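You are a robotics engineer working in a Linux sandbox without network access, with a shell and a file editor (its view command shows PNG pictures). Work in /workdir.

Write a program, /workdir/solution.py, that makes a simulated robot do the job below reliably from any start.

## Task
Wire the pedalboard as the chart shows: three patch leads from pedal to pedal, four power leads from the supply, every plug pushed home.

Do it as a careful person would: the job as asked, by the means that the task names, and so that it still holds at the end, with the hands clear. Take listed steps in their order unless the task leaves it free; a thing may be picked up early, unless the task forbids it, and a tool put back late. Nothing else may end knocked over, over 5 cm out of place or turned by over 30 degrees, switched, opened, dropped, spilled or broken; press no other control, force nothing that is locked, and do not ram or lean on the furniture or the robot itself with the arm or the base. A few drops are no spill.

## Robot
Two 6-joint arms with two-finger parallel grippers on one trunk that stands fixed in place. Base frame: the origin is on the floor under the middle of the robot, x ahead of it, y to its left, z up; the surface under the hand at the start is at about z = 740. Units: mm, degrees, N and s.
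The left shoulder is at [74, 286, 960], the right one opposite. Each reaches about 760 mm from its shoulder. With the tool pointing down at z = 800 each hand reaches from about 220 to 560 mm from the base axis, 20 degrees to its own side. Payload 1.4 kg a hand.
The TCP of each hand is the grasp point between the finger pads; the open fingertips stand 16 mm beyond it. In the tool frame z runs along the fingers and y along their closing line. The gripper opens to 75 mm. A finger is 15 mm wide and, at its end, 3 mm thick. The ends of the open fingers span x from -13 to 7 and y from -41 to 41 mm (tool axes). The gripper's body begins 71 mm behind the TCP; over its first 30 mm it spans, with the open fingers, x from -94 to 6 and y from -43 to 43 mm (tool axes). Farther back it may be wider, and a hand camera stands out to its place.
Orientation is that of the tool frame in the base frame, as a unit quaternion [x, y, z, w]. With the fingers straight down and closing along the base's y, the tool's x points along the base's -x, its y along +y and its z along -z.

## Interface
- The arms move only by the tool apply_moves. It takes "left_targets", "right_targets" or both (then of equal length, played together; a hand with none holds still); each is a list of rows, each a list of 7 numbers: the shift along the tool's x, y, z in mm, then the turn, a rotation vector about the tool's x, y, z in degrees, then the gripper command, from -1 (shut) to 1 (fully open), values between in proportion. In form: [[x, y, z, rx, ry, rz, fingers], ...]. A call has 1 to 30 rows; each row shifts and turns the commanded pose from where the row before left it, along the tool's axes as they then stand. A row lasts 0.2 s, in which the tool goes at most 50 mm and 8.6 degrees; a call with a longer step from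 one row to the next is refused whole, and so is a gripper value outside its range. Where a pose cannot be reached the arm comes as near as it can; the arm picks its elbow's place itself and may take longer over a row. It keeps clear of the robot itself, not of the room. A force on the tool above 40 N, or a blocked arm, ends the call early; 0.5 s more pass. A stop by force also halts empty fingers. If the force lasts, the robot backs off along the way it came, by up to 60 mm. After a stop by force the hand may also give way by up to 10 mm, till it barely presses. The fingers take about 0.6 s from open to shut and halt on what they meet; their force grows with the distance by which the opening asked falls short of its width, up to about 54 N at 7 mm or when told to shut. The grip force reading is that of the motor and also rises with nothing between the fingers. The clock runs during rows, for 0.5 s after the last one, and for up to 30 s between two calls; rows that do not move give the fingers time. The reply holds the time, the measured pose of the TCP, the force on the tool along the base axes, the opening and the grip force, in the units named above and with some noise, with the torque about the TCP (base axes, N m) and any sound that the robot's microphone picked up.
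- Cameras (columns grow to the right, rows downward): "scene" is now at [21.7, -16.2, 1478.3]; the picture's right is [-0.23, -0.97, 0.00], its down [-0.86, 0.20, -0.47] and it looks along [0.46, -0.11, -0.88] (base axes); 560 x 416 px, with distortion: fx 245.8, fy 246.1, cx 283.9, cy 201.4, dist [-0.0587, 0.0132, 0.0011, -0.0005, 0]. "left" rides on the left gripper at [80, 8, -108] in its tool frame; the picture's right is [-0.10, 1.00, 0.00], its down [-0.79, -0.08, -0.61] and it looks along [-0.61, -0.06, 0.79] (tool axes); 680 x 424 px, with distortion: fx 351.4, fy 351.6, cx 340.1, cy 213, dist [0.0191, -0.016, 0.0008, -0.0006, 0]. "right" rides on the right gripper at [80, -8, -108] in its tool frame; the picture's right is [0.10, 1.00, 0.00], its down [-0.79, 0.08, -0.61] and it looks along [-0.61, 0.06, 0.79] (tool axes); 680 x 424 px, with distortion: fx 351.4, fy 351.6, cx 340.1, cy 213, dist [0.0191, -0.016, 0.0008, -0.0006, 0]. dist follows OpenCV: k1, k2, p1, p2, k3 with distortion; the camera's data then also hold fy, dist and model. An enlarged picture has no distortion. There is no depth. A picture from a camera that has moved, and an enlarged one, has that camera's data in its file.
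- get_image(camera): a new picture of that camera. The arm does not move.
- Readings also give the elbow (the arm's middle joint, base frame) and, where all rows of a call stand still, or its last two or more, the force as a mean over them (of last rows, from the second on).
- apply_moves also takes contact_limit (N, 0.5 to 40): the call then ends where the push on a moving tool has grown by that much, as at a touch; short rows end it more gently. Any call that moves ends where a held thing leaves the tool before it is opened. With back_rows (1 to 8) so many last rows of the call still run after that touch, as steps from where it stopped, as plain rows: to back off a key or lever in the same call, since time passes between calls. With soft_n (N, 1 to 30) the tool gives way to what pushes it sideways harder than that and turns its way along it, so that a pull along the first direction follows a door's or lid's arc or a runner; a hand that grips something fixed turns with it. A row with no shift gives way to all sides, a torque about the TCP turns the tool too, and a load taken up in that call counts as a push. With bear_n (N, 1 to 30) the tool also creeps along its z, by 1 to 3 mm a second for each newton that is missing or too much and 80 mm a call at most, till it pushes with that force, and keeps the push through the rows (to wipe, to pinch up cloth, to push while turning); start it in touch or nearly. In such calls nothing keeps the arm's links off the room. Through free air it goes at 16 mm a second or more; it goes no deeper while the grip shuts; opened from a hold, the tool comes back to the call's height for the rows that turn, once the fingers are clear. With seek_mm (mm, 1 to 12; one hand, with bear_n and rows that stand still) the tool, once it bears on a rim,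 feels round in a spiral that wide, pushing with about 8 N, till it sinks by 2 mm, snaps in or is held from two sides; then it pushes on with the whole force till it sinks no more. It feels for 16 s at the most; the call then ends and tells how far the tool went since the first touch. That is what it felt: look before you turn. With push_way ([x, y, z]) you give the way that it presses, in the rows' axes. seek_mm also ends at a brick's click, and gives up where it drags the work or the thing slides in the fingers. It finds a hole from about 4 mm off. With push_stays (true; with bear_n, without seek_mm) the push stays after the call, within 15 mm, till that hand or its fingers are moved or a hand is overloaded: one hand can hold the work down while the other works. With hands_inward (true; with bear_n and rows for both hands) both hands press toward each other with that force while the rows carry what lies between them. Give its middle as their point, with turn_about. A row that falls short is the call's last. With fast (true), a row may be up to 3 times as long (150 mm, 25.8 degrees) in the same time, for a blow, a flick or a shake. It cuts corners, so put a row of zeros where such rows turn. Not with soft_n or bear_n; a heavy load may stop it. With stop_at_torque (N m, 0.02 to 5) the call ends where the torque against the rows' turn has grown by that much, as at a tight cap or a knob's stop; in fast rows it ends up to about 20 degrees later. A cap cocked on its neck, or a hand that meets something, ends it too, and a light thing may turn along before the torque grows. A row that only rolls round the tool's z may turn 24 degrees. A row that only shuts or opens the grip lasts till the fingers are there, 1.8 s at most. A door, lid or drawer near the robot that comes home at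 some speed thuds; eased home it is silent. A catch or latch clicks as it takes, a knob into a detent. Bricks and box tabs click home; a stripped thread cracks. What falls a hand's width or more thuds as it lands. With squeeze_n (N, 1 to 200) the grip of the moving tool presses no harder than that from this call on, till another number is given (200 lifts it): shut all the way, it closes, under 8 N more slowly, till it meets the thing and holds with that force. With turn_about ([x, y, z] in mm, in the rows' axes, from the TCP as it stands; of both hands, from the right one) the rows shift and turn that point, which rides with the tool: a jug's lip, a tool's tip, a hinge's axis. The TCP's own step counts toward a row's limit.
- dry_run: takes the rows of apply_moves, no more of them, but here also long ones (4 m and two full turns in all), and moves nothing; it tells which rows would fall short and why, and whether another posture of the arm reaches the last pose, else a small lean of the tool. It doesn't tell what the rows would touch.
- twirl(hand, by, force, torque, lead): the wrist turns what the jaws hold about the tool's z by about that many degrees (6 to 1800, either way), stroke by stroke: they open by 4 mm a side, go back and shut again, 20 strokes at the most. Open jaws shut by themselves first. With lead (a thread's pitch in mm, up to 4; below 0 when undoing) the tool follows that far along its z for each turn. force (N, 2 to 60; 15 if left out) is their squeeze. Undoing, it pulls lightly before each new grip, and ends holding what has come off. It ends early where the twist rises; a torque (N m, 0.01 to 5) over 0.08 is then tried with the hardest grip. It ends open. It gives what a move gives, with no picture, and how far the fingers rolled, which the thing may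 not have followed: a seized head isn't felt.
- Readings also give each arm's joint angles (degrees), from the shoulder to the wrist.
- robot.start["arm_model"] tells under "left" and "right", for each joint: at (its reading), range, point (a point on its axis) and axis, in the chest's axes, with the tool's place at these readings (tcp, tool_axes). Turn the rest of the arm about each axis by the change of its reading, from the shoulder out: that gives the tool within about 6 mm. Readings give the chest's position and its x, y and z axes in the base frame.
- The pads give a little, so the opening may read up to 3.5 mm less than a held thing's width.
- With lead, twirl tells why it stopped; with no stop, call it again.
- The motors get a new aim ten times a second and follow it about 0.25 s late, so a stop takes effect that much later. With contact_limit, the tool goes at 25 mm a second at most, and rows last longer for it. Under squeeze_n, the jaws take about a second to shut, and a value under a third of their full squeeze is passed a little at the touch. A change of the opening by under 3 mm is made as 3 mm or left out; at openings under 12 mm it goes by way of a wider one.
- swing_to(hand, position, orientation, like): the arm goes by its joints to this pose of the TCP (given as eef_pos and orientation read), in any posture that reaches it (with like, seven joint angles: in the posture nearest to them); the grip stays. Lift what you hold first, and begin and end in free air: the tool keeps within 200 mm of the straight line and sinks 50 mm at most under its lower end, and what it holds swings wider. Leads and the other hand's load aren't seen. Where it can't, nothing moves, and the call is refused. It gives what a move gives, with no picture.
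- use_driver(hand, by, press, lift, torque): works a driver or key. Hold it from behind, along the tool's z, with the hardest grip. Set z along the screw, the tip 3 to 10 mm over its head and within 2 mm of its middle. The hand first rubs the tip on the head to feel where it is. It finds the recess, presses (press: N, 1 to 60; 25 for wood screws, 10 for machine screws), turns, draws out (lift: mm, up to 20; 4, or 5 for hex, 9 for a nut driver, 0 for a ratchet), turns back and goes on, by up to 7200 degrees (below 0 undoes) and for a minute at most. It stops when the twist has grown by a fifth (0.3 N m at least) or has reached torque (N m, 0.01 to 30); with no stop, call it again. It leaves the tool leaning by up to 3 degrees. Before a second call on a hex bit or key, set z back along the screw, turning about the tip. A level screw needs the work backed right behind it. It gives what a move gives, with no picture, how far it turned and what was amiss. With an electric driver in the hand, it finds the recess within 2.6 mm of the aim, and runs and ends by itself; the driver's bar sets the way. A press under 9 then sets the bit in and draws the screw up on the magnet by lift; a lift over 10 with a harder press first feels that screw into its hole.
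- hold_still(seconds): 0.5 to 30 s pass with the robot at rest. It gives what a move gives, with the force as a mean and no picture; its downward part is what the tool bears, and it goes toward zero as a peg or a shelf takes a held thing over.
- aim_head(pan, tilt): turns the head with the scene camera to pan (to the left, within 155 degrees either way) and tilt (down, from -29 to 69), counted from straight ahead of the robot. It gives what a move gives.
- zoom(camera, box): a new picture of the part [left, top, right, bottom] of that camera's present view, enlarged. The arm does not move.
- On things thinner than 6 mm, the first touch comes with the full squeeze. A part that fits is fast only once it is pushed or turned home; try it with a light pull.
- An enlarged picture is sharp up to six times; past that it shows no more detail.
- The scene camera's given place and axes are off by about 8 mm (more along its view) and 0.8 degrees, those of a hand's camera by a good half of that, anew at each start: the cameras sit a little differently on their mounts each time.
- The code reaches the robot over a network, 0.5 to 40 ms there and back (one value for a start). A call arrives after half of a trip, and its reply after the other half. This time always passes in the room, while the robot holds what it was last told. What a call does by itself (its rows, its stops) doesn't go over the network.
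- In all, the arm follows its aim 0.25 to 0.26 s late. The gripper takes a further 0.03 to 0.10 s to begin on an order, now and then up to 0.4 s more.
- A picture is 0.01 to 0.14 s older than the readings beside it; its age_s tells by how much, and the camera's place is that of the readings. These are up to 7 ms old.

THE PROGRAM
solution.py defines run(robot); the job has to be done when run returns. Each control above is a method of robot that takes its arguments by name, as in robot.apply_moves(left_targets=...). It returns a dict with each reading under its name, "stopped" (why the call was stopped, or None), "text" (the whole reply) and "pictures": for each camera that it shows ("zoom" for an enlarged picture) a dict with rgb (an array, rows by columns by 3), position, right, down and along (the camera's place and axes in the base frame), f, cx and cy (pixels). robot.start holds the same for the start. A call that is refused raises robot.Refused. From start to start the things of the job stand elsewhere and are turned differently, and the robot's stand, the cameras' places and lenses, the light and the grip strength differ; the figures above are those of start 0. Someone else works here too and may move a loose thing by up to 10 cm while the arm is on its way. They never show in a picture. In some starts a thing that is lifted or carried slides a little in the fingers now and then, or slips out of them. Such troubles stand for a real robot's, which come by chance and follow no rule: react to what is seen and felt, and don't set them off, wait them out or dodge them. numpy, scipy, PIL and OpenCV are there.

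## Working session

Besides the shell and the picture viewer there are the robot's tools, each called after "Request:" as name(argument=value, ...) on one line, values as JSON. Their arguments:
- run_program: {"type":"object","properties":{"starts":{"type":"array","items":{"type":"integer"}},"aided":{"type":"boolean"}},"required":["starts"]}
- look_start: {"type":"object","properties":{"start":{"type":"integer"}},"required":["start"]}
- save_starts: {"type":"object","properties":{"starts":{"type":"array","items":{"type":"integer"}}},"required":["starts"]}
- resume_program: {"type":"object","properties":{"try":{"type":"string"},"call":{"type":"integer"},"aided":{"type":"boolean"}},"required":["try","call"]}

Start 0 reads:
t: 0.0
left_eef_pos: [267.9, 56.3, 980.8]
left_orientation: [0.001, 1.0, 0.003, 0.001]
left_force: [0.2, 0.2, 0.0]
left_ft_torque: [0.0, -0.01, 0.0]
left_gripper_width: 75.0
left_gripper_force: 0.1
left_joint angles: [44.2, 17.4, 0.0, 84.3, 78.4, 90.3, 44.1]
left_elbow: [131.0, 231.0, 1212.0]
right_eef_pos: [305.3, -250.0, 981.3]
right_orientation: [0.0, 1.0, 0.003, 0.002]
right_force: [-0.2, -0.4, -0.3]
right_ft_torque: [0.06, 0.0, -0.04]
right_gripper_width: 75.0
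right_gripper_force: 0.0
right_joint angles: [9.7, 4.4, 0.0, 99.7, 75.7, 89.8, 9.7]
right_elbow: [100.1, -292.9, 1223.0]
chest position: [-0.2, 0.2, 959.8]
chest axes: [[1.0, 0.0004, 0.0], [-0.0004, 1.0, 0.0], [0.0, 0.0, 1.0]]
head pan, tilt: [-13.4, 61.8]
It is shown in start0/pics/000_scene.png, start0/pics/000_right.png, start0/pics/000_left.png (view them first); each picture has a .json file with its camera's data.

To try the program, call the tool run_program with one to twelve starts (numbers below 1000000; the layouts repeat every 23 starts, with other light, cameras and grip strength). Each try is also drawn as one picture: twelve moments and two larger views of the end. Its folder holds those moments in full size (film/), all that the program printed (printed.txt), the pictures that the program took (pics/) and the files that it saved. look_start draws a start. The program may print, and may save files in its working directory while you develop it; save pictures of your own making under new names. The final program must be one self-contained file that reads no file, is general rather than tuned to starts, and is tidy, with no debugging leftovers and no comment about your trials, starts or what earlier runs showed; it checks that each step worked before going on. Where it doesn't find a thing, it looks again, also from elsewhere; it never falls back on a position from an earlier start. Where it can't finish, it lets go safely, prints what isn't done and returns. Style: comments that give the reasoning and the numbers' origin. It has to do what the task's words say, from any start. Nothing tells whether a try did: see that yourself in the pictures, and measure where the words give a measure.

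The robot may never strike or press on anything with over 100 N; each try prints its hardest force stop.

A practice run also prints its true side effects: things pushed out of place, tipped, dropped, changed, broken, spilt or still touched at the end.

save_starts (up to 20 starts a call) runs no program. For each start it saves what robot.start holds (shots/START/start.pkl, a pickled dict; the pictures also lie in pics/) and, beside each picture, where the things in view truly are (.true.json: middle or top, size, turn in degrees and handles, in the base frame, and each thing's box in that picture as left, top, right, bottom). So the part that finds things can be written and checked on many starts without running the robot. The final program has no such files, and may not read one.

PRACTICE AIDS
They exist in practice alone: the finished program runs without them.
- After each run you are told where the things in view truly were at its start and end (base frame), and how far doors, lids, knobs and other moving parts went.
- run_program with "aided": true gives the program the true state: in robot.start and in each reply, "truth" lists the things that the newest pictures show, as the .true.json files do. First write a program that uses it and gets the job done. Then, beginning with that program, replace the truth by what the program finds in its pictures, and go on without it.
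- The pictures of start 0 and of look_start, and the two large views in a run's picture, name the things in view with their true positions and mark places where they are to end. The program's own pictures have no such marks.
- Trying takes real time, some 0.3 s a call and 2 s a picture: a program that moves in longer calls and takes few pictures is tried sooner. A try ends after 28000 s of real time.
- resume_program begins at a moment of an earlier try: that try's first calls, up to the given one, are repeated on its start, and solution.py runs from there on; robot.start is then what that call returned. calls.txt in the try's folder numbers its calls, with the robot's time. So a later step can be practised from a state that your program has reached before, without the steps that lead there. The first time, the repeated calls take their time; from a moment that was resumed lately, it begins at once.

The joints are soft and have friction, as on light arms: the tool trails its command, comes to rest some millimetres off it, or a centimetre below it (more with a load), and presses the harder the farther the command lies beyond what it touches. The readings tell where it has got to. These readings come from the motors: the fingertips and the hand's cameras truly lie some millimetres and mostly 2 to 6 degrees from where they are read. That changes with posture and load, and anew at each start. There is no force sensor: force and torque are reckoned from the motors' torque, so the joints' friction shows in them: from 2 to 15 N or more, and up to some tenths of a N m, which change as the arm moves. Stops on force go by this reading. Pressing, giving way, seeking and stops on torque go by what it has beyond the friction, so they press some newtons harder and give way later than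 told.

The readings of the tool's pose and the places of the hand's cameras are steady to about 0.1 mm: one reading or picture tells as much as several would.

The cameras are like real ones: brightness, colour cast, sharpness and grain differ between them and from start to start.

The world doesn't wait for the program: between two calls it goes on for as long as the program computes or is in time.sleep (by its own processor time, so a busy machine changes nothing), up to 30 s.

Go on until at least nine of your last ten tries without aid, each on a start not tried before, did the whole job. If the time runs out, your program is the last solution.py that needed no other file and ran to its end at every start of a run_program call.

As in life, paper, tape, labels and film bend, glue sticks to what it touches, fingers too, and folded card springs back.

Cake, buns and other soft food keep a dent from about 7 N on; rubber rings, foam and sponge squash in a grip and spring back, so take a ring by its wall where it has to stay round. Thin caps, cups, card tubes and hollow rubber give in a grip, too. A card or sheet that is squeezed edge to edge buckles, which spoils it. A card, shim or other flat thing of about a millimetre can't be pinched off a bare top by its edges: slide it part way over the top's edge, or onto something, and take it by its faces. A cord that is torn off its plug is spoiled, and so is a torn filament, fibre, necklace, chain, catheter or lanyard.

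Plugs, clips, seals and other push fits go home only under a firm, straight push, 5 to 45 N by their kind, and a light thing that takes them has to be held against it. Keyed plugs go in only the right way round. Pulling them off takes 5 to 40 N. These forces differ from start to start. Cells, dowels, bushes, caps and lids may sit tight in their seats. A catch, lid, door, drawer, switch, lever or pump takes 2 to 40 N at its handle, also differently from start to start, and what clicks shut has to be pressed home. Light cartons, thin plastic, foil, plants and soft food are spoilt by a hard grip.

```bash
cd /workdir; ls -laR . | head -50; cat start0/pics/*.json; nproc; free -g; python3 -c "import sys, numpy, scipy, cv2, PIL; print(sys.version, numpy.__version__, scipy.__version__, cv2.__version__, PIL.__version__)"; pip list 2>/dev/null
```

```text
.:
total 16
drwxr-xr-x  4 agent agent 4096 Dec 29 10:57 .
drwxr-xr-x 22 root  root  4096 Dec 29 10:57 ..
drwxr-xr-x  2 agent agent 4096 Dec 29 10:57 pics
drwxr-xr-x  3 agent agent 4096 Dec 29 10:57 start0

./pics:
total 8
drwxr-xr-x 2 agent agent 4096 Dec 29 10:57 .
drwxr-xr-x 4 agent agent 4096 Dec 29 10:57 ..

./start0:
total 12
drwxr-xr-x 3 agent agent 4096 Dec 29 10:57 .
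drwxr-xr-x 4 agent agent 4096 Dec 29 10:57 ..
drwxr-xr-x 2 agent agent 4096 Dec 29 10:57 pics

./start0/pics:
total 1128
drwxr-xr-x 2 agent agent   4096 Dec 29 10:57 .
drwxr-xr-x 3 agent agent   4096 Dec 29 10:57 ..
-rw-r--r-- 1 agent agent    274 Jan  1  1970 000_left.json
-rw-r--r-- 1 agent agent 368034 Jan  1  1970 000_left.png
-rw-r--r-- 1 agent agent    273 Jan  1  1970 000_right.json
-rw-r--r-- 1 agent agent 369387 Jan  1  1970 000_right.png
-rw-r--r-- 1 agent agent    273 Jan  1  1970 000_scene.json
-rw-r--r-- 1 agent agent 389708 Jan  1  1970 000_scene.png
{"position": [187.1, 63.5, 1088.2], "right": [0.0987, 0.9951, 0.0074], "down": [0.7846, -0.0823, 0.6146], "along": [0.6122, -0.0548, -0.7888], "f": 351.4, "cx": 340.1, "cy": 213.0, "fy": 351.6, "dist": [0.0191, -0.016, 0.0008, -0.0006, 0], "model": "radial", "age_s": 0.046}{"position": [225.7, -257.7, 1089.1], "right": [-0.098, 0.9952, 0.0063], "down": [0.7845, 0.0734, 0.6159], "along": [0.6124, 0.0653, -0.7878], "f": 351.4, "cx": 340.1, "cy": 213.0, "fy": 351.6, "dist": [0.0191, -0.016, 0.0008, -0.0006, 0], "model": "radial", "age_s": 0.04}{"position": [21.7, -16.2, 1478.3], "right": [-0.2318, -0.9728, 0.0], "down": [-0.8572, 0.2042, -0.4728], "along": [0.46, -0.1096, -0.8811], "f": 245.8, "cx": 283.9, "cy": 201.4, "fy": 246.1, "dist": [-0.0587, 0.0132, 0.0011, -0.0005, 0], "model": "radial", "age_s": 0.055}2
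               total        used        free      shared  buff/cache   available
Mem:               3           0           3           0           0           3
Swap:              0           0           0
3.13.15 (main, Aug  5 2026, 12:25:43) [GCC 15.3.0] 2.3.5 1.16.1 4.12.0 12.3.0
```

View /workdir/start0/pics/000_scene.png

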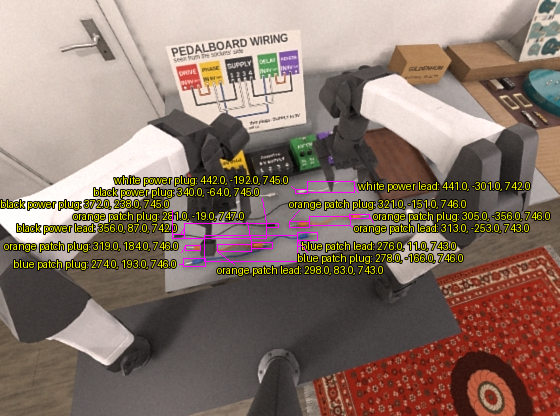

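View /workdir/start0/pics/000_right.png

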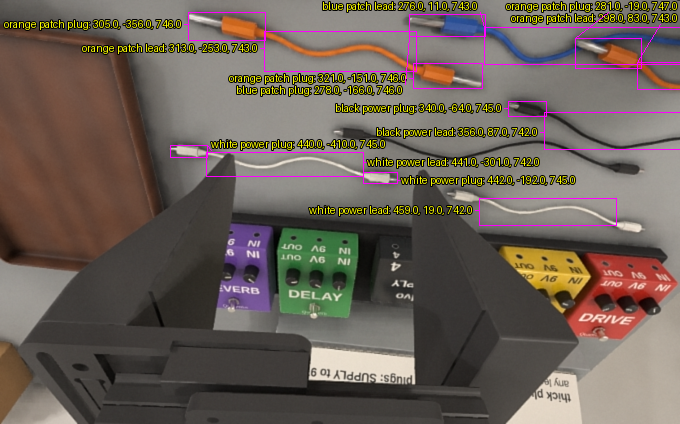

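View /workdir/start0/pics/000_left.png

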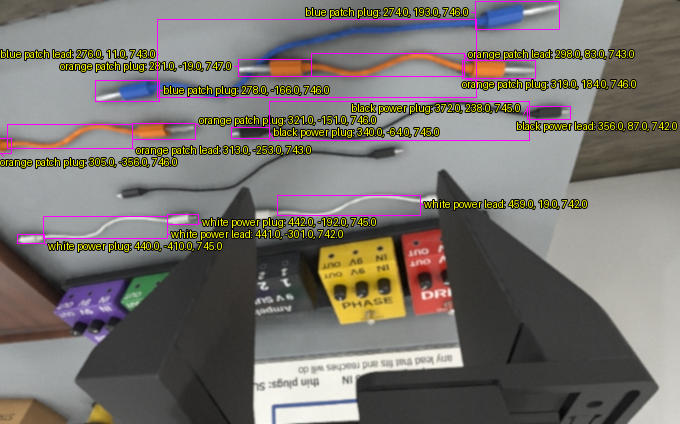

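Request:
save_starts(starts=[0,1,2,3,4,5,6,7,8,9,10,11])

```text
shots/0: start.pkl, pics/000_scene.true.json, pics/000_right.true.json, pics/000_left.true.json
shots/1: start.pkl, pics/000_scene.true.json, pics/000_right.true.json, pics/000_left.true.json
shots/2: start.pkl, pics/000_scene.true.json, pics/000_right.true.json, pics/000_left.true.json
shots/3: start.pkl, pics/000_scene.true.json, pics/000_right.true.json, pics/000_left.true.json
shots/4: start.pkl, pics/000_scene.true.json, pics/000_right.true.json, pics/000_left.true.json
shots/5: start.pkl, pics/000_scene.true.json, pics/000_right.true.json, pics/000_left.true.json
shots/6: start.pkl, pics/000_scene.true.json, pics/000_right.true.json, pics/000_left.true.json
shots/7: start.pkl, pics/000_scene.true.json, pics/000_right.true.json, pics/000_left.true.json
shots/8: start.pkl, pics/000_scene.true.json, pics/000_right.true.json, pics/000_left.true.json
shots/9: start.pkl, pics/000_scene.true.json, pics/000_right.true.json, pics/000_left.true.json
shots/10: start.pkl, pics/000_scene.true.json, pics/000_right.true.json, pics/000_left.true.json
shots/11: start.pkl, pics/000_scene.true.json, pics/000_right.true.json, pics/000_left.true.json
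```

Request:
look_start(start=1)

```text
t: 0.0
left_eef_pos: [308.7, 125.8, 981.7]
left_orientation: [0.001, 1.0, -0.005, 0.0]
left_force: [-0.1, 0.7, -0.2]
left_ft_torque: [0.01, -0.01, -0.03]
left_gripper_width: 74.9
left_gripper_force: 0.0
left_joint angles: [30.5, 14.8, 0.0, 87.4, 77.5, 89.5, 30.5]
left_elbow: [135.2, 255.1, 1215.1]
right_eef_pos: [309.3, -122.8, 981.5]
right_orientation: [-0.001, 1.0, 0.004, -0.001]
right_force: [-0.5, 0.7, 0.3]
right_ft_torque: [0.0, 0.0, 0.0]
right_gripper_width: 74.9
right_gripper_force: 0.0
right_joint angles: [31.0, 15.4, 0.0, 86.7, 77.8, 89.6, 30.9]
right_elbow: [137.0, -253.1, 1214.0]
chest position: [0.2, -0.1, 960.0]
chest axes: [[1.0, 0.0, 0.0], [0.0, 1.0, 0.0], [0.0, 0.0, 1.0]]
head pan, tilt: [5.1, 63.2]
pictures: runs/002_start1/pics/000_scene.png, runs/002_start1/pics/000_right.png, runs/002_start1/pics/000_left.png
```

```bash
cd /workdir; ls shots/0 shots/0/pics; for f in shots/0/pics/*.true.json; do echo $f; cat $f; echo; done; python3 -c "
import pickle
s=pickle.load(open('shots/0/start.pkl','rb'))
for k,v in s.items():
    if k=='pictures':
        for c,p in v.items(): print(c,{a:(b.shape if a=='rgb' else b) for a,b in p.items()})
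    else: print(k,repr(v))
"
```

```text
shots/0:
pics
start.pkl

shots/0/pics:
000_left.json
000_left.png
000_left.true.json
000_right.json
000_right.png
000_right.true.json
000_scene.json
000_scene.png
000_scene.true.json
shots/0/pics/000_left.true.json
{"time_s": 0.0, "things": [{"name": "orange patch lead", "centre": [298.0, 83.0, 743.0], "corners": [[285.0, 12.0, 747.0], [285.0, 12.0, 747.0], [312.0, 154.0, 747.0], [312.0, 154.0, 747.0]], "top_z": 747.0, "box": [311, 53, 464, 76]}, {"name": "orange patch plug", "centre": [319.0, 184.0, 746.0], "size": [13.0, 13.0, 66.0], "yaw": -54.0, "tilt": 90, "foot_top_z": [740.0, 753.0], "box": [462, 60, 535, 78]}, {"name": "orange patch plug", "centre": [281.0, -19.0, 747.0], "size": [13.0, 13.0, 66.0], "yaw": 136.0, "tilt": 91, "foot_top_z": [740.0, 754.0], "box": [238, 59, 311, 76]}, {"name": "orange patch lead", "centre": [313.0, -253.0, 743.0], "corners": [[319.0, -182.0, 747.0], [308.0, -325.0, 747.0], [308.0, -325.0, 747.0], [319.0, -182.0, 747.0]], "top_z": 747.0, "box": [7, 124, 132, 148]}, {"name": "orange patch plug", "centre": [321.0, -151.0, 746.0], "size": [13.0, 13.0, 66.0], "yaw": -164.0, "tilt": 90, "foot_top_z": [740.0, 753.0], "box": [132, 123, 195, 139]}, {"name": "orange patch plug", "centre": [305.0, -356.0, 746.0], "size": [13.0, 13.0, 66.0], "yaw": -164.0, "tilt": 90, "foot_top_z": [740.0, 753.0], "box": [-5, 138, 11, 153]}, {"name": "blue patch lead", "centre": [276.0, 11.0, 743.0], "corners": [[275.0, 162.0, 747.0], [278.0, -135.0, 747.0], [278.0, -135.0, 747.0], [275.0, 162.0, 747.0]], "top_z": 747.0, "box": [157, 19, 476, 97]}, {"name": "blue patch plug", "centre": [274.0, 193.0, 746.0], "size": [13.0, 13.0, 66.0], "yaw": 168.0, "tilt": 90, "foot_top_z": [740.0, 753.0], "box": [475, 1, 559, 29]}, {"name":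 "blue patch plug", "centre": [278.0, -166.0, 746.0], "size": [13.0, 13.0, 66.0], "yaw": -165.0, "tilt": 90, "foot_top_z": [740.0, 753.0], "box": [95, 80, 159, 101]}, {"name": "black power lead", "centre": [356.0, 87.0, 742.0], "corners": [[370.0, 221.0, 745.0], [342.0, -47.0, 745.0], [342.0, -47.0, 745.0], [370.0, 221.0, 745.0]], "top_z": 745.0, "box": [269, 101, 529, 140]}, {"name": "black power plug", "centre": [372.0, 238.0, 745.0], "size": [10.0, 10.0, 40.0], "yaw": -176.0, "tilt": 90, "foot_top_z": [740.0, 750.0], "box": [527, 106, 570, 119]}, {"name": "black power plug", "centre": [340.0, -64.0, 745.0], "size": [10.0, 10.0, 40.0], "yaw": -176.0, "tilt": 90, "foot_top_z": [740.0, 750.0], "box": [231, 127, 269, 138]}, {"name": "white power lead", "centre": [441.0, -301.0, 742.0], "corners": [[442.0, -209.0, 745.0], [440.0, -392.0, 745.0], [440.0, -392.0, 745.0], [442.0, -209.0, 745.0]], "top_z": 745.0, "box": [43, 216, 167, 238]}, {"name": "white power plug", "centre": [442.0, -192.0, 745.0], "size": [10.0, 10.0, 40.0], "yaw": -167.0, "tilt": 90, "foot_top_z": [740.0, 750.0], "box": [167, 214, 198, 224]}, {"name": "white power plug", "centre": [440.0, -410.0, 745.0], "size": [10.0, 10.0, 40.0], "yaw": -169.0, "tilt": 90, "foot_top_z": [740.0, 750.0], "box": [17, 234, 44, 243]}, {"name": "white power lead", "centre": [459.0, 19.0, 742.0], "corners": [[465.0, 110.0, 745.0], [454.0, -72.0, 745.0], [454.0, -72.0, 745.0], [465.0, 110.0, 745.0]], "top_z": 745.0, "box": [277, 195, 420, 215]}]}
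shots/0/pics/000_right.true.json
{"time_s": 0.0, "things": [{"name": "orange patch lead", "centre": [298.0, 83.0, 743.0], "corners": [[285.0, 12.0, 747.0], [285.0, 12.0, 747.0], [312.0, 154.0, 747.0], [312.0, 154.0, 747.0]], "top_z": 747.0, "box": [637, 62, 684, 89]}, {"name": "orange patch plug", "centre": [319.0, 184.0, 746.0], "size": [13.0, 13.0, 66.0], "yaw": -54.0, "tilt": 90, "foot_top_z": [740.0, 753.0]}, {"name": "orange patch plug", "centre": [281.0, -19.0, 747.0], "size": [13.0, 13.0, 66.0], "yaw": 136.0, "tilt": 91, "foot_top_z": [740.0, 754.0], "box": [575, 38, 641, 68]}, {"name": "orange patch lead", "centre": [313.0, -253.0, 743.0], "corners": [[319.0, -182.0, 747.0], [308.0, -325.0, 747.0], [308.0, -325.0, 747.0], [319.0, -182.0, 747.0]], "top_z": 747.0, "box": [264, 31, 416, 71]}, {"name": "orange patch plug", "centre": [321.0, -151.0, 746.0], "size": [13.0, 13.0, 66.0], "yaw": -164.0, "tilt": 90, "foot_top_z": [740.0, 753.0], "box": [413, 63, 482, 88]}, {"name": "orange patch plug", "centre": [305.0, -356.0, 746.0], "size": [13.0, 13.0, 66.0], "yaw": -164.0, "tilt": 90, "foot_top_z": [740.0, 753.0], "box": [188, 12, 265, 40]}, {"name": "blue patch lead", "centre": [276.0, 11.0, 743.0], "corners": [[275.0, 162.0, 747.0], [278.0, -135.0, 747.0], [278.0, -135.0, 747.0], [275.0, 162.0, 747.0]], "top_z": 747.0, "box": [484, 27, 684, 64]}, {"name": "blue patch plug", "centre": [274.0, 193.0, 746.0], "size": [13.0, 13.0, 66.0], "yaw": 168.0, "tilt": 90, "foot_top_z": [740.0, 753.0]}, {"name": "blue patch plug", "centre": [278.0, -166.0, 746.0], "size": [13.0, 13.0, 66.0], "yaw": -165.0, "tilt": 90, "foot_top_z": [740.0, 753.0], "box": [409, 14, 485, 36]}, {"name": "black power lead", "centre": [356.0, 87.0, 742.0], "corners": [[370.0, 221.0, 745.0], [342.0, -47.0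, 745.0], [342.0, -47.0, 745.0], [370.0, 221.0, 745.0]], "top_z": 745.0, "box": [544, 112, 684, 149]}, {"name": "black power plug", "centre": [372.0, 238.0, 745.0], "size": [10.0, 10.0, 40.0], "yaw": -176.0, "tilt": 90, "foot_top_z": [740.0, 750.0]}, {"name": "black power plug", "centre": [340.0, -64.0, 745.0], "size": [10.0, 10.0, 40.0], "yaw": -176.0, "tilt": 90, "foot_top_z": [740.0, 750.0], "box": [508, 101, 546, 116]}, {"name": "white power lead", "centre": [441.0, -301.0, 742.0], "corners": [[442.0, -209.0, 745.0], [440.0, -392.0, 745.0], [440.0, -392.0, 745.0], [442.0, -209.0, 745.0]], "top_z": 745.0, "box": [206, 152, 363, 176]}, {"name": "white power plug", "centre": [442.0, -192.0, 745.0], "size": [10.0, 10.0, 40.0], "yaw": -167.0, "tilt": 90, "foot_top_z": [740.0, 750.0], "box": [363, 172, 397, 183]}, {"name": "white power plug", "centre": [440.0, -410.0, 745.0], "size": [10.0, 10.0, 40.0], "yaw": -169.0, "tilt": 90, "foot_top_z": [740.0, 750.0], "box": [170, 145, 207, 157]}, {"name": "white power lead", "centre": [459.0, 19.0, 742.0], "corners": [[465.0, 110.0, 745.0], [454.0, -72.0, 745.0], [454.0, -72.0, 745.0], [465.0, 110.0, 745.0]], "top_z": 745.0, "box": [479, 198, 616, 225]}]}
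shots/0/pics/000_scene.true.json
{"time_s": 0.0, "things": [{"name": "orange patch lead", "centre": [298.0, 83.0, 743.0], "corners": [[285.0, 12.0, 747.0], [285.0, 12.0, 747.0], [312.0, 154.0, 747.0], [312.0, 154.0, 747.0]], "top_z": 747.0, "box": [217, 244, 251, 251]}, {"name": "orange patch plug", "centre": [319.0, 184.0, 746.0], "size": [13.0, 13.0, 66.0], "yaw": -54.0, "tilt": 90, "foot_top_z": [740.0, 753.0], "box": [185, 245, 200, 250]}, {"name": "orange patch plug", "centre": [281.0, -19.0, 747.0], "size": [13.0, 13.0, 66.0], "yaw": 136.0, "tilt": 91, "foot_top_z": [740.0, 754.0], "box": [251, 242, 272, 248]}, {"name": "orange patch lead", "centre": [313.0, -253.0, 743.0], "corners": [[319.0, -182.0, 747.0], [308.0, -325.0, 747.0], [308.0, -325.0, 747.0], [319.0, -182.0, 747.0]], "top_z": 747.0, "box": [309, 216, 350, 225]}, {"name": "orange patch plug", "centre": [321.0, -151.0, 746.0], "size": [13.0, 13.0, 66.0], "yaw": -164.0, "tilt": 90, "foot_top_z": [740.0, 753.0], "box": [289, 221, 309, 227]}, {"name": "orange patch plug", "centre": [305.0, -356.0, 746.0], "size": [13.0, 13.0, 66.0], "yaw": -164.0, "tilt": 90, "foot_top_z": [740.0, 753.0], "box": [349, 214, 369, 218]}, {"name": "blue patch lead", "centre": [276.0, 11.0, 743.0], "corners": [[275.0, 162.0, 747.0], [278.0, -135.0, 747.0], [278.0, -135.0, 747.0], [275.0, 162.0, 747.0]], "top_z": 747.0, "box": [204, 235, 297, 261]}, {"name": "blue patch plug", "centre": [274.0, 193.0, 746.0], "size": [13.0, 13.0, 66.0], "yaw": 168.0, "tilt": 90, "foot_top_z": [740.0, 753.0], "box": [183, 258, 205, 266]}, {"name": "blue patch plug", "centre": [278.0, -166.0, 746.0], "size": [13.0, 13.0, 66.0], "yaw": -165.0, "tilt": 90, "foot_top_z": [740.0, 753.0], "box": [297, 232, 317, 240]}, {"name": "black power lead", "centre":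 [356.0, 87.0, 742.0], "corners": [[370.0, 221.0, 745.0], [342.0, -47.0, 745.0], [342.0, -47.0, 745.0], [370.0, 221.0, 745.0]], "top_z": 745.0, "box": [184, 223, 266, 238]}, {"name": "black power plug", "centre": [372.0, 238.0, 745.0], "size": [10.0, 10.0, 40.0], "yaw": -176.0, "tilt": 90, "foot_top_z": [740.0, 750.0], "box": [172, 234, 184, 238]}, {"name": "black power plug", "centre": [340.0, -64.0, 745.0], "size": [10.0, 10.0, 40.0], "yaw": -176.0, "tilt": 90, "foot_top_z": [740.0, 750.0], "box": [266, 223, 278, 227]}, {"name": "white power lead", "centre": [441.0, -301.0, 742.0], "corners": [[442.0, -209.0, 745.0], [440.0, -392.0, 745.0], [440.0, -392.0, 745.0], [442.0, -209.0, 745.0]], "top_z": 745.0, "box": [307, 181, 354, 192]}, {"name": "white power plug", "centre": [442.0, -192.0, 745.0], "size": [10.0, 10.0, 40.0], "yaw": -167.0, "tilt": 90, "foot_top_z": [740.0, 750.0], "box": [295, 189, 307, 193]}, {"name": "white power plug", "centre": [440.0, -410.0, 745.0], "size": [10.0, 10.0, 40.0], "yaw": -169.0, "tilt": 90, "foot_top_z": [740.0, 750.0]}, {"name": "white power lead", "centre": [459.0, 19.0, 742.0], "corners": [[465.0, 110.0, 745.0], [454.0, -72.0, 745.0], [454.0, -72.0, 745.0], [465.0, 110.0, 745.0]], "top_z": 745.0}]}
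stopped None
text 't: 0.0\nleft_eef_pos: [267.9, 56.3, 980.8]\nleft_orientation: [0.001, 1.0, 0.003, 0.001]\nleft_force: [0.2, 0.2, 0.0]\nleft_ft_torque: [0.0, -0.01, 0.0]\nleft_gripper_width: 75.0\nleft_gripper_force: 0.1\nleft_joint angles: [44.2, 17.4, 0.0, 84.3, 78.4, 90.3, 44.1]\nleft_elbow: [131.0, 231.0, 1212.0]\nright_eef_pos: [305.3, -250.0, 981.3]\nright_orientation: [0.0, 1.0, 0.003, 0.002]\nright_force: [-0.2, -0.4, -0.3]\nright_ft_torque: [0.06, 0.0, -0.04]\nright_gripper_width: 75.0\nright_gripper_force: 0.0\nright_joint angles: [9.7, 4.4, 0.0, 99.7, 75.7, 89.8, 9.7]\nright_elbow: [100.1, -292.9, 1223.0]\nchest position: [-0.2, 0.2, 959.8]\nchest axes: [[1.0, 0.0004, 0.0], [-0.0004, 1.0, 0.0], [0.0, 0.0, 1.0]]\nhead pan, tilt: [-13.4, 61.8]'
t 0.0
left_eef_pos [267.9, 56.3, 980.8]
left_orientation [0.001, 1.0, 0.003, 0.001]
left_force [0.2, 0.2, 0.0]
left_ft_torque [0.0, -0.01, 0.0]
left_gripper_width 75.0
left_gripper_force 0.1
left_joint angles [44.2, 17.4, 0.0, 84.3, 78.4, 90.3, 44.1]
left_elbow [131.0, 231.0, 1212.0]
right_eef_pos [305.3, -250.0, 981.3]
right_orientation [0.0, 1.0, 0.003, 0.002]
right_force [-0.2, -0.4, -0.3]
right_ft_torque [0.06, 0.0, -0.04]
right_gripper_width 75.0
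right_gripper_force 0.0
right_joint angles [9.7, 4.4, 0.0, 99.7, 75.7, 89.8, 9.7]
right_elbow [100.1, -292.9, 1223.0]
chest position [-0.2, 0.2, 959.8]
chest axes [[1.0, 0.0004, 0.0], [-0.0004, 1.0, 0.0], [0.0, 0.0, 1.0]]
head pan, tilt [-13.4, 61.8]
scene {'position': array([  21.7,  -16.2, 1478.3]), 'right': array([-0.2318, -0.9728,  0.    ]), 'down': array([-0.8572,  0.2042, -0.4728]), 'along': array([ 0.46  , -0.1096, -0.8811]), 'f': 245.8, 'cx': 283.9, 'cy': 201.4, 'fy': 246.1, 'dist': array([-0.0587,  0.0132,  0.0011, -0.0005,  0.    ]), 'model': 'radial', 'age_s': 0.055, 'rgb': (416, 560, 3)}
right {'position': array([ 225.7, -257.7, 1089.1]), 'right': array([-0.098 ,  0.9952,  0.0063]), 'down': array([0.7845, 0.0734, 0.6159]), 'along': array([ 0.6124,  0.0653, -0.7878]), 'f': 351.4, 'cx': 340.1, 'cy': 213.0, 'fy': 351.6, 'dist': array([ 0.0191, -0.016 ,  0.0008, -0.0006,  0.    ]), 'model': 'radial', 'age_s': 0.04, 'rgb': (424, 680, 3)}
left {'position': array([ 187.1,   63.5, 1088.2]), 'right': array([0.0987, 0.9951, 0.0074]), 'down': array([ 0.7846, -0.0823,  0.6146]), 'along': array([ 0.6122, -0.0548, -0.7888]), 'f': 351.4, 'cx': 340.1, 'cy': 213.0, 'fy': 351.6, 'dist': array([ 0.0191, -0.016 ,  0.0008, -0.0006,  0.    ]), 'model': 'radial', 'age_s': 0.046, 'rgb': (424, 680, 3)}
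arm_model {'left': {'at': [44.22, 17.39, 0.0, 84.29, 78.42, 90.29, 44.13], 'range': [[-148.0, 173.0], [-88.0, 118.0], [0.0, 0.0], [2.0, 175.0], [-88.0, 88.0], [2.0, 178.0], [-118.0, 118.0]], 'point': [[60.0, 300.0, -40.9], [74.3, 286.0, 0.0], [74.3, 286.0, 0.0], [130.9, 231.0, 251.9], [311.5, 55.2, 261.1], [339.7, 27.8, 187.0], [311.5, 55.5, 151.8]], 'axis': [[0.0, 0.0, -1.0], [0.6974, 0.7167, 0.0], [0.0, 0.0, 0.0], [0.6974, 0.7167, 0.0], [0.6974, 0.7167, 0.0], [0.7167, -0.6974, -0.0018], [-0.0022, -0.0049, 1.0]], 'slides': [False, False, False, False, False, False, False], 'tcp': [267.8, 56.2, 20.7], 'tool_axes': [[-1.0, 0.0016, -0.0022], [0.0016, 1.0, 0.0049], [0.0022, 0.0049, -1.0]]}, 'right': {'at': [9.68, 4.42, 0.0, 99.7, 75.67, 89.77, 9.68], 'range': [[-148.0, 173.0], [-88.0, 118.0], [0.0, 0.0], [2.0, 175.0], [-88.0, 88.0], [2.0, 178.0], [-118.0, 118.0]], 'point': [[60.0, -300.0, -40.9], [79.7, -296.6, 0.0], [79.7, -296.6, 0.0], [99.8, -293.2, 263.2], [348.4, -250.8, 261.6], [387.6, -244.1, 187.8], [348.8, -250.6, 152.3]], 'axis': [[0.0, 0.0, 1.0], [-0.1682, 0.9858, 0.0], [0.0, 0.0, 0.0], [-0.1682, 0.9858, 0.0], [-0.1682, 0.9858, 0.0], [-0.9857, -0.1682, -0.0037], [0.0029, 0.0045, -1.0]], 'slides': [False, False, False, False, False, False, False], 'tcp': [305.2, -250.0, 21.2], 'tool_axes': [[-1.0, -0.0001, -0.0029], [-0.0001, 1.0, 0.0045], [0.0029, 0.0045, -1.0]]}}
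```

View /workdir/runs/002_start1/pics/000_scene.png

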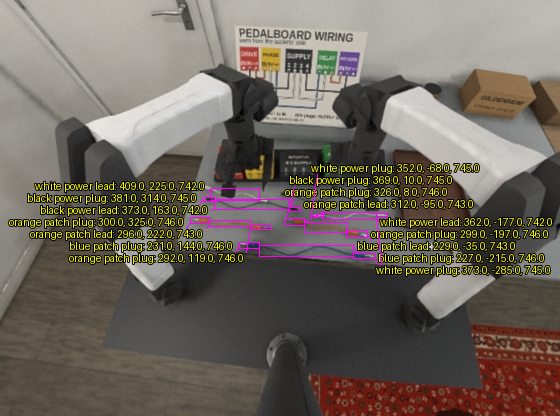

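Request:
save_starts(starts=[12,13,14,15,16,17,18,19,20,21,22])

```text
shots/12: start.pkl, pics/000_scene.true.json, pics/000_right.true.json, pics/000_left.true.json
shots/13: start.pkl, pics/000_scene.true.json, pics/000_right.true.json, pics/000_left.true.json
shots/14: start.pkl, pics/000_scene.true.json, pics/000_right.true.json, pics/000_left.true.json
shots/15: start.pkl, pics/000_scene.true.json, pics/000_right.true.json, pics/000_left.true.json
shots/16: start.pkl, pics/000_scene.true.json, pics/000_right.true.json, pics/000_left.true.json
shots/17: start.pkl, pics/000_scene.true.json, pics/000_right.true.json, pics/000_left.true.json
shots/18: start.pkl, pics/000_scene.true.json, pics/000_right.true.json, pics/000_left.true.json
shots/19: start.pkl, pics/000_scene.true.json, pics/000_right.true.json, pics/000_left.true.json
shots/20: start.pkl, pics/000_scene.true.json, pics/000_right.true.json, pics/000_left.true.json
shots/21: start.pkl, pics/000_scene.true.json, pics/000_right.true.json, pics/000_left.true.json
shots/22: start.pkl, pics/000_scene.true.json, pics/000_right.true.json, pics/000_left.true.json
```

```bash
cd /workdir; mkdir -p dev; cat > dev/mont.py <<'E'
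import sys, cv2, numpy as np
def mont(files, cols, out, scale=1.0, crop=None, labels=None):
    ims=[]
    for i,f in enumerate(files):
        im=cv2.imread(f) if isinstance(f,str) else f
        if crop: im=im[crop[1]:crop[3],crop[0]:crop[2]]
        if scale!=1: im=cv2.resize(im,None,fx=scale,fy=scale,interpolation=cv2.INTER_CUBIC if scale>1 else cv2.INTER_AREA)
        im=im.copy()
        lab=labels[i] if labels else (f[-34:] if isinstance(f,str) else str(i))
        cv2.putText(im,lab,(3,12),0,0.42,(0,0,0),3);cv2.putText(im,lab,(3,12),0,0.42,(0,255,255),1)
        ims.append(im)
    h=max(i.shape[0] for i in ims); w=max(i.shape[1] for i in ims)
    rows=(len(ims)+cols-1)//cols
    M=np.zeros((rows*h,cols*w,3),np.uint8)
    for i,im in enumerate(ims):
        M[i//cols*h:i//cols*h+im.shape[0],i%cols*w:i%cols*w+im.shape[1]]=im
    cv2.imwrite(out,M)
if __name__=='__main__':
    mont(sys.argv[4:],int(sys.argv[2]),sys.argv[1],float(sys.argv[3]))
E
python3 dev/mont.py dev/m1.png 3 1 $(for i in 0 1 2 3 4 5 6 7 8; do echo shots/$i/pics/000_scene.png; done)
```

```text
(no output)
```

View /workdir/dev/m1.png

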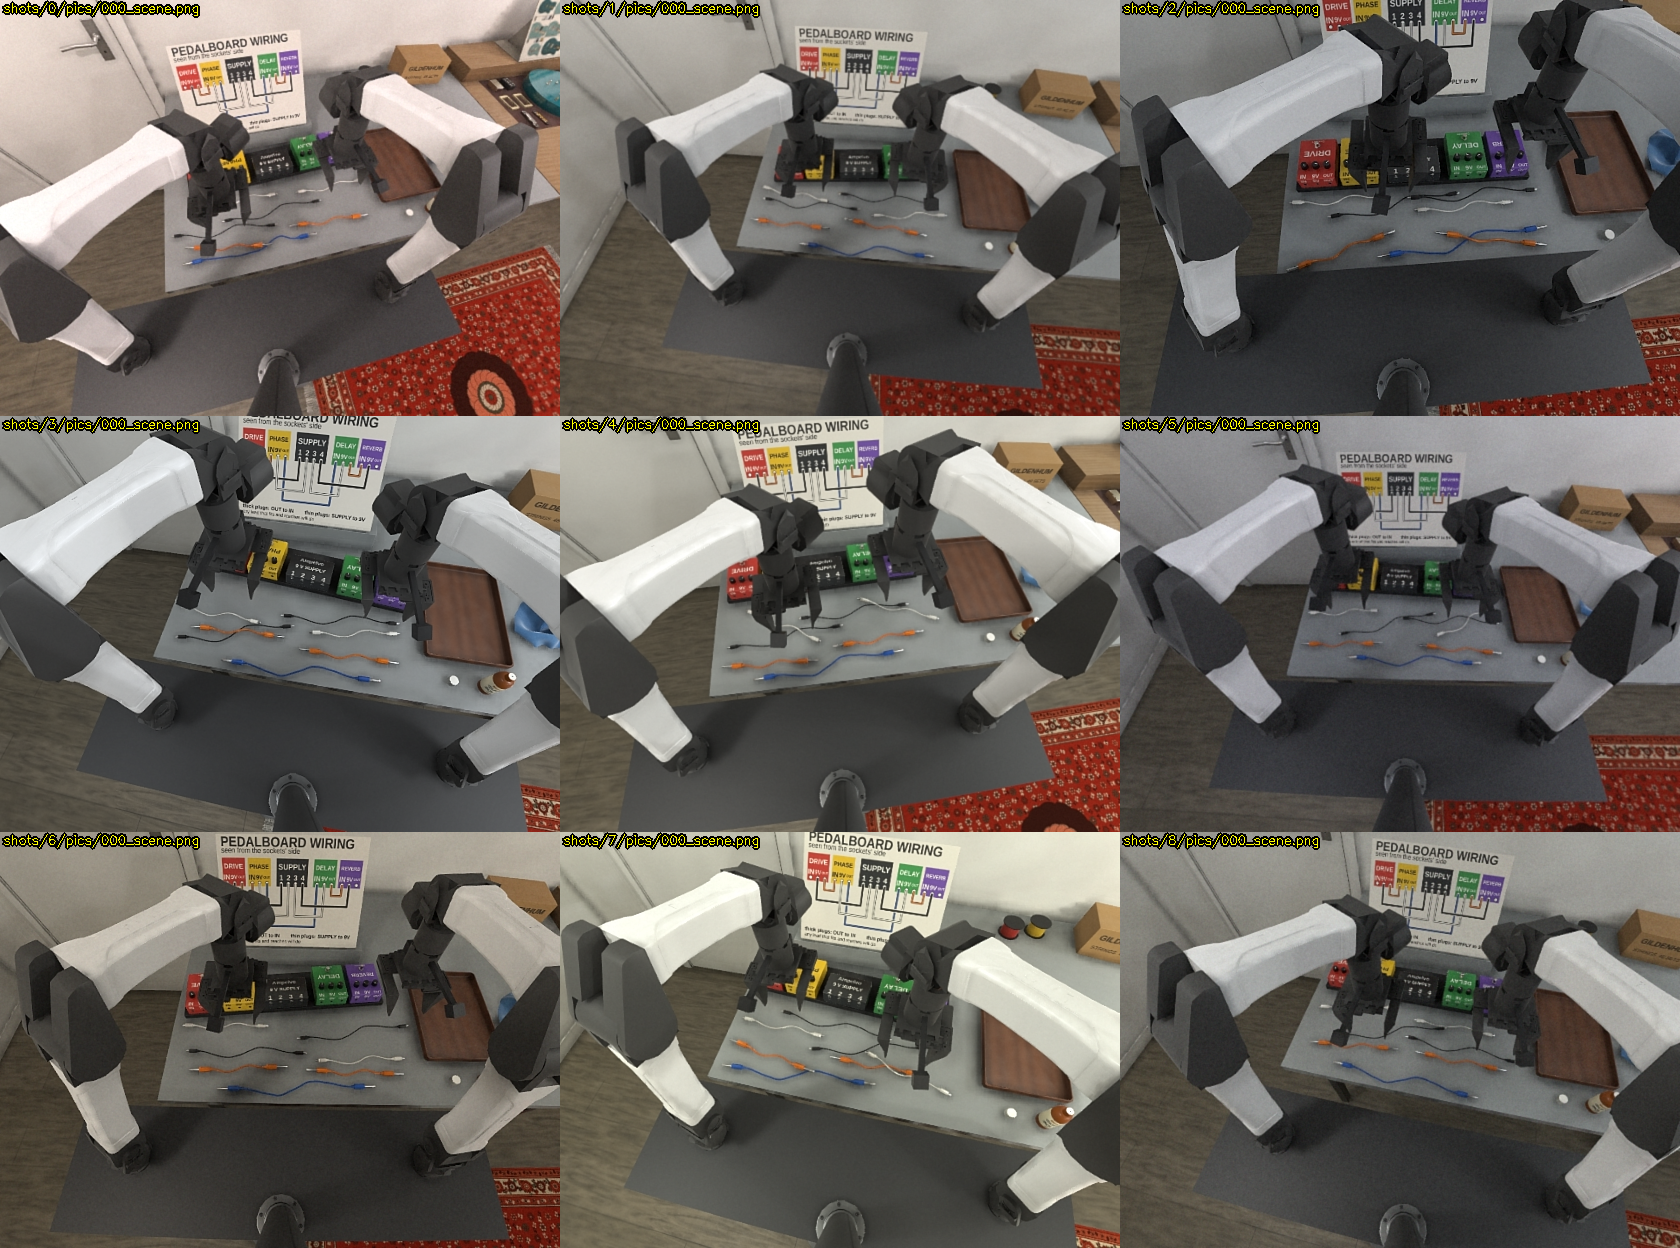

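```bash
cd /workdir; python3 -c "
import sys; sys.path.insert(0,'dev')
from mont import mont
mont(['shots/%d/pics/000_scene.png'%i for i in range(9,23)],4,'dev/m1.png',crop=(90,0,500,310),labels=[str(i) for i in range(9,23)])
"
python3 - <<'E'
import json,glob
names=set()
for i in range(23):
    th={}
    for c in ['scene','left','right']:
        for t in json.load(open(f'/workdir/shots/{i}/pics/000_{c}.true.json'))['things']:
            th[(t['name'],tuple(t['centre']))]=t
    print(i,' | '.join(f"{k[0][:1]}{k[0].split()[1][:2] if len(k[0].split())>1 else ''} {int(k[1][0])},{int(k[1][1])},{int(k[1][2])}" for k in th if 'lead' not in k[0]))
    names|={k[0] for k in th}
print(names)
E
```

```text
0 opa 319,184,746 | opa 281,-19,747 | opa 321,-151,746 | opa 305,-356,746 | bpa 274,193,746 | bpa 278,-166,746 | bpo 372,238,745 | bpo 340,-64,745 | wpo 442,-192,745 | wpo 440,-410,745
1 opa 300,325,746 | opa 292,119,746 | opa 326,8,746 | opa 299,-197,746 | bpa 231,144,746 | bpa 227,-215,746 | bpo 381,314,745 | bpo 369,10,745 | wpo 352,-68,745 | wpo 373,-285,745
2 opa 204,226,746 | opa 266,30,746 | opa 257,-131,746 | opa 218,-333,747 | bpa 217,12,746 | bpa 256,-346,746 | bpo 327,146,745 | bpo 366,-156,745 | wpo 328,-72,745 | wpo 333,-290,745
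3 opa 312,321,747 | opa 322,116,747 | opa 295,5,746 | opa 299,-201,746 | bpa 229,206,746 | bpa 241,-154,746 | bpo 274,369,745 | bpo 357,81,745 | wpo 352,-3,745 | wpo 385,-219,745
4 opa 282,268,746 | opa 272,62,746 | opa 308,-48,746 | opa 320,-254,746 | bpa 238,178,746 | bpa 267,-180,746 | bpo 340,270,745 | bpo 368,-32,745 | wpo 448,-126,746 | wpo 361,-326,745
5 opa 312,324,746 | opa 320,118,746 | opa 314,-64,746 | opa 297,-269,746 | bpa 271,160,746 | bpa 260,-199,746 | bpo 354,218,745 | bpo 435,-76,745 | wpo 359,-105,745 | wpo 457,-296,745
6 opa 293,227,746 | opa 305,21,746 | opa 297,-95,746 | opa 291,-301,746 | bpa 241,143,746 | bpa 253,-216,746 | bpo 349,258,745 | bpo 350,-46,745 | wpo 328,-109,745 | wpo 337,-327,745
7 opa 318,382,746 | opa 283,178,747 | opa 332,83,746 | opa 332,-123,746 | bpa 247,370,746 | bpa 277,12,746 | bpo 447,278,745 | bpo 425,-26,745 | wpo 363,4,745 | wpo 297,-204,745
8 opa 352,343,746 | opa 377,138,746 | opa 382,21,746 | opa 378,-185,746 | bpa 298,250,746 | bpa 281,-109,746 | bpo 391,282,745 | bpo 479,-10,745 | wpo 493,59,745 | wpo 489,-159,745
9 opa 296,418,746 | opa 357,222,746 | opa 347,45,746 | opa 315,-158,746 | bpa 280,328,746 | bpa 288,-31,746 | bpo 379,420,745 | bpo 373,116,745 | wpo 392,51,745 | wpo 397,-167,745
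10 opa 317,283,746 | opa 314,77,747 | opa 244,-89,746 | opa 310,-284,746 | bpa 271,169,746 | bpa 273,-191,746 | bpo 348,252,745 | bpo 313,-50,745 | wpo 333,-142,745 | wpo 343,-359,745
11 opa 336,270,746 | opa 394,72,747 | opa 352,-14,746 | opa 367,-219,746 | bpa 295,141,746 | bpa 293,-218,746 | bpo 403,247,745 | bpo 386,-56,745 | wpo 411,-131,745 | wpo 393,-348,745
12 opa 257,405,746 | opa 279,200,746 | opa 280,54,746 | opa 242,-148,746 | bpa 216,396,746 | bpa 220,36,746 | bpo 316,409,745 | bpo 336,105,745 | wpo 324,50,745 | wpo 324,-168,745
13 opa 265,416,746 | opa 304,213,746 | opa 317,29,746 | opa 277,-173,746 | bpa 261,298,746 | bpa 268,-61,746 | bpo 363,341,745 | bpo 444,48,745 | wpo 377,31,745 | wpo 365,-186,745
14 opa 357,432,746 | opa 343,226,746 | opa 376,102,746 | opa 370,-104,746 | bpa 293,308,746 | bpa 305,-52,746 | bpo 433,442,745 | bpo 423,138,745 | wpo 411,45,745 | wpo 411,-173,745
15 opa 359,323,746 | opa 383,118,746 | opa 368,-26,746 | opa 372,-232,746 | bpa 307,142,746 | bpa 286,-217,746 | bpo 399,311,745 | bpo 406,6,745 | wpo 421,-92,745 | wpo 420,-310,745
16 opa 234,282,746 | opa 248,76,746 | opa 263,-105,746 | opa 266,-311,746 | bpa 208,117,746 | bpa 226,-242,746 | bpo 275,293,745 | bpo 328,-7,745 | wpo 323,-134,745 | wpo 335,-352,745
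17 opa 311,367,746 | opa 346,164,746 | opa 353,-7,746 | opa 311,-209,746 | bpa 304,241,746 | bpa 304,-119,746 | bpo 483,301,745 | bpo 469,-3,745 | wpo 364,80,745 | wpo 426,-129,745
18 opa 301,321,746 | opa 280,116,746 | opa 328,-27,746 | opa 322,-233,746 | bpa 231,306,746 | bpa 238,-54,746 | bpo 372,262,745 | bpo 448,-32,745 | wpo 342,49,745 | wpo 278,-159,745
19 opa 314,277,746 | opa 317,71,746 | opa 314,-68,746 | opa 275,-270,746 | bpa 250,194,746 | bpa 245,-166,746 | bpo 344,344,745 | bpo 372,41,745 | wpo 370,-14,745 | wpo 363,-231,745
20 opa 312,288,746 | opa 287,84,746 | opa 298,-10,746 | opa 298,-216,746 | bpa 276,252,746 | bpa 265,-108,746 | bpo 362,321,745 | bpo 353,17,745 | wpo 365,-51,745 | wpo 330,-266,745
21 opa 416,218,746 | opa 420,12,746 | opa 427,-116,746 | opa 393,-319,746 | bpa 372,270,746 | bpa 336,-88,746 | bpo 450,287,745 | bpo 471,-17,745 | wpo 464,-125,745 | wpo 445,-342,745
22 opa 309,330,746 | opa 300,124,746 | opa 312,39,746 | opa 308,-167,746 | bpa 245,295,746 | bpa 250,-65,746 | bpo 383,245,745 | bpo 412,-58,745 | wpo 338,-42,745 | wpo 322,-259,745
{'white power plug', 'black power lead', 'white power lead', 'black power plug', 'orange patch lead', 'blue patch lead', 'orange patch plug', 'blue patch plug'}
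```

View /workdir/dev/m1.png

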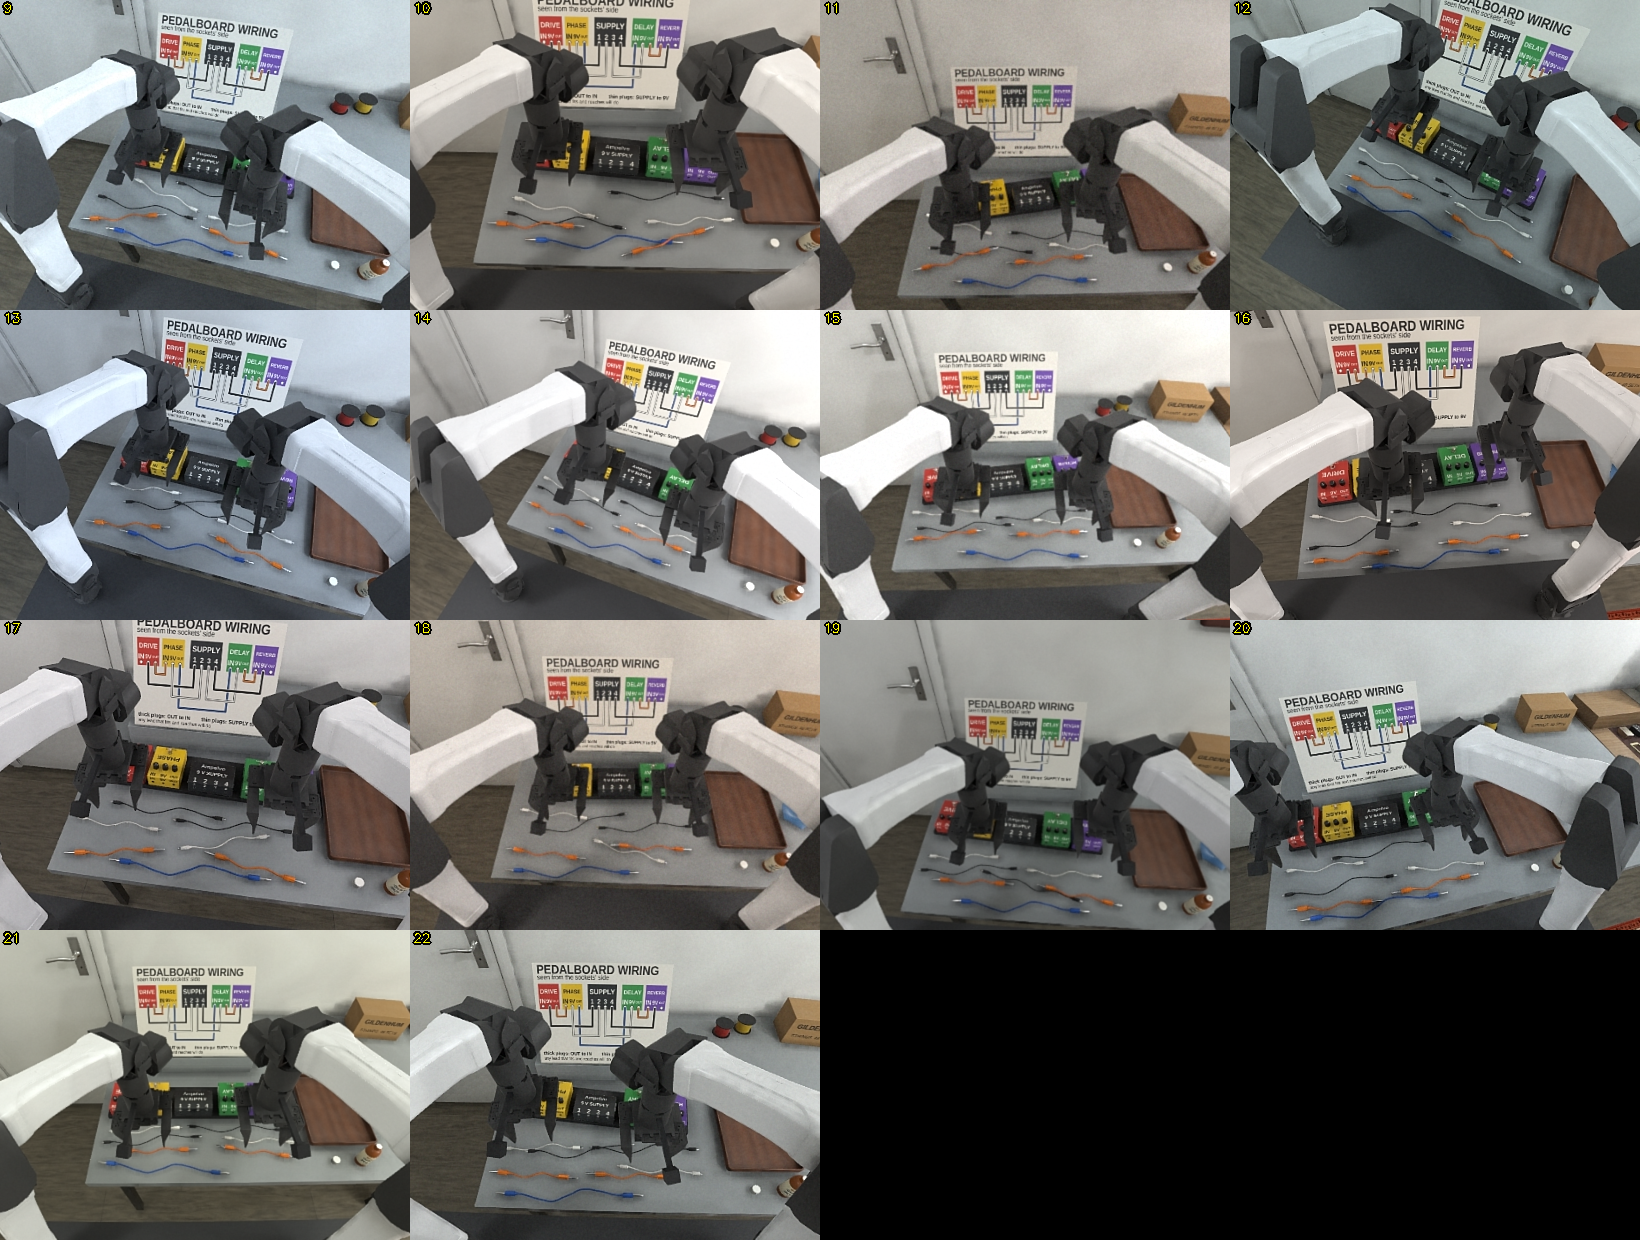

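```bash
cd /workdir; cat > solution.py <<'E'
import numpy as np, cv2, pickle, time, os
from scipy.spatial.transform import Rotation as Rot
def pose(r,h): return np.array(r[h+'_eef_pos'],float), Rot.from_quat(r[h+'_orientation'])
def rows_to(p0,R0,p1,R1,g,step=40,astep=8):
    rv=(R0.inv()*R1).as_rotvec(degrees=True)
    n=int(max(1,np.ceil(np.linalg.norm(p1-p0)/step),np.ceil(np.linalg.norm(rv)/astep)))
    rows=[];R=R0
    for i in range(n):
        rows.append([*R.inv().apply((p1-p0)/n),*(rv/n),g]); R=R*Rot.from_rotvec(rv/n,degrees=True)
    return [[float(x) for x in r] for r in rows]
DOWN=Rot.from_quat([0,1,0,0])
def run(robot):
    r=robot.start
    print(os.getcwd(), [a for a in dir(robot)])
    cmd={h:pose(r,h) for h in('left','right')}
    def go(h,p,R,g=1,**k):
        rows=rows_to(*cmd[h],np.array(p,float),R,g)
        t=time.time()
        r=robot.apply_moves(**{h+'_targets':rows},**k)
        cmd[h]=(np.array(p,float),R)
        q,Q=pose(r,h)
        print('go',h,p,'err',(q-p).round(1),(Q*R.inv()).as_rotvec(degrees=True).round(2),r[h+'_force'],r[h+'_joint angles'],list(r['pictures']),r['t'],round(time.time()-t,2))
        return r
    r=go('left',[250,400,980],DOWN); print(r['text']); print(r.keys())
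    r=go('right',[250,-400,980],DOWN)
    r=robot.get_image(camera='scene'); print(r['text'])
    r=robot.zoom(camera='scene',box=[160,25,315,145]); print(r['text'])
    print({k:(v if k!='rgb' else v.shape) for k,v in r['pictures']['zoom'].items()})
    r=robot.zoom(camera='scene',box=[150,120,400,290])
    for i in range(3):
        r=robot.apply_moves(right_targets=[[0,0,0,0,0,0,1]]); print(r['right_eef_pos'],r['t'])
    go('right',[400,-100,900],DOWN)
    robot.get_image(camera='right')
    go('right',[440,-100,830],DOWN)
    robot.get_image(camera='right')
    r=robot.zoom(camera='right',box=[170,100,510,312])
    print({k:(v if k!='rgb' else v.shape) for k,v in r['pictures']['zoom'].items()})
    go('right',[330,-190,800],DOWN)
    robot.get_image(camera='right')
    r=robot.zoom(camera='right',box=[170,100,510,312])
    go('right',[330,-190,800],DOWN,g=-0.5)
    robot.hold_still(seconds=1)
    robot.get_image(camera='right')
    go('right',[330,-190,800],DOWN,g=-1)
    robot.hold_still(seconds=1)
    robot.get_image(camera='right')
E
```

```text
(no output)
```

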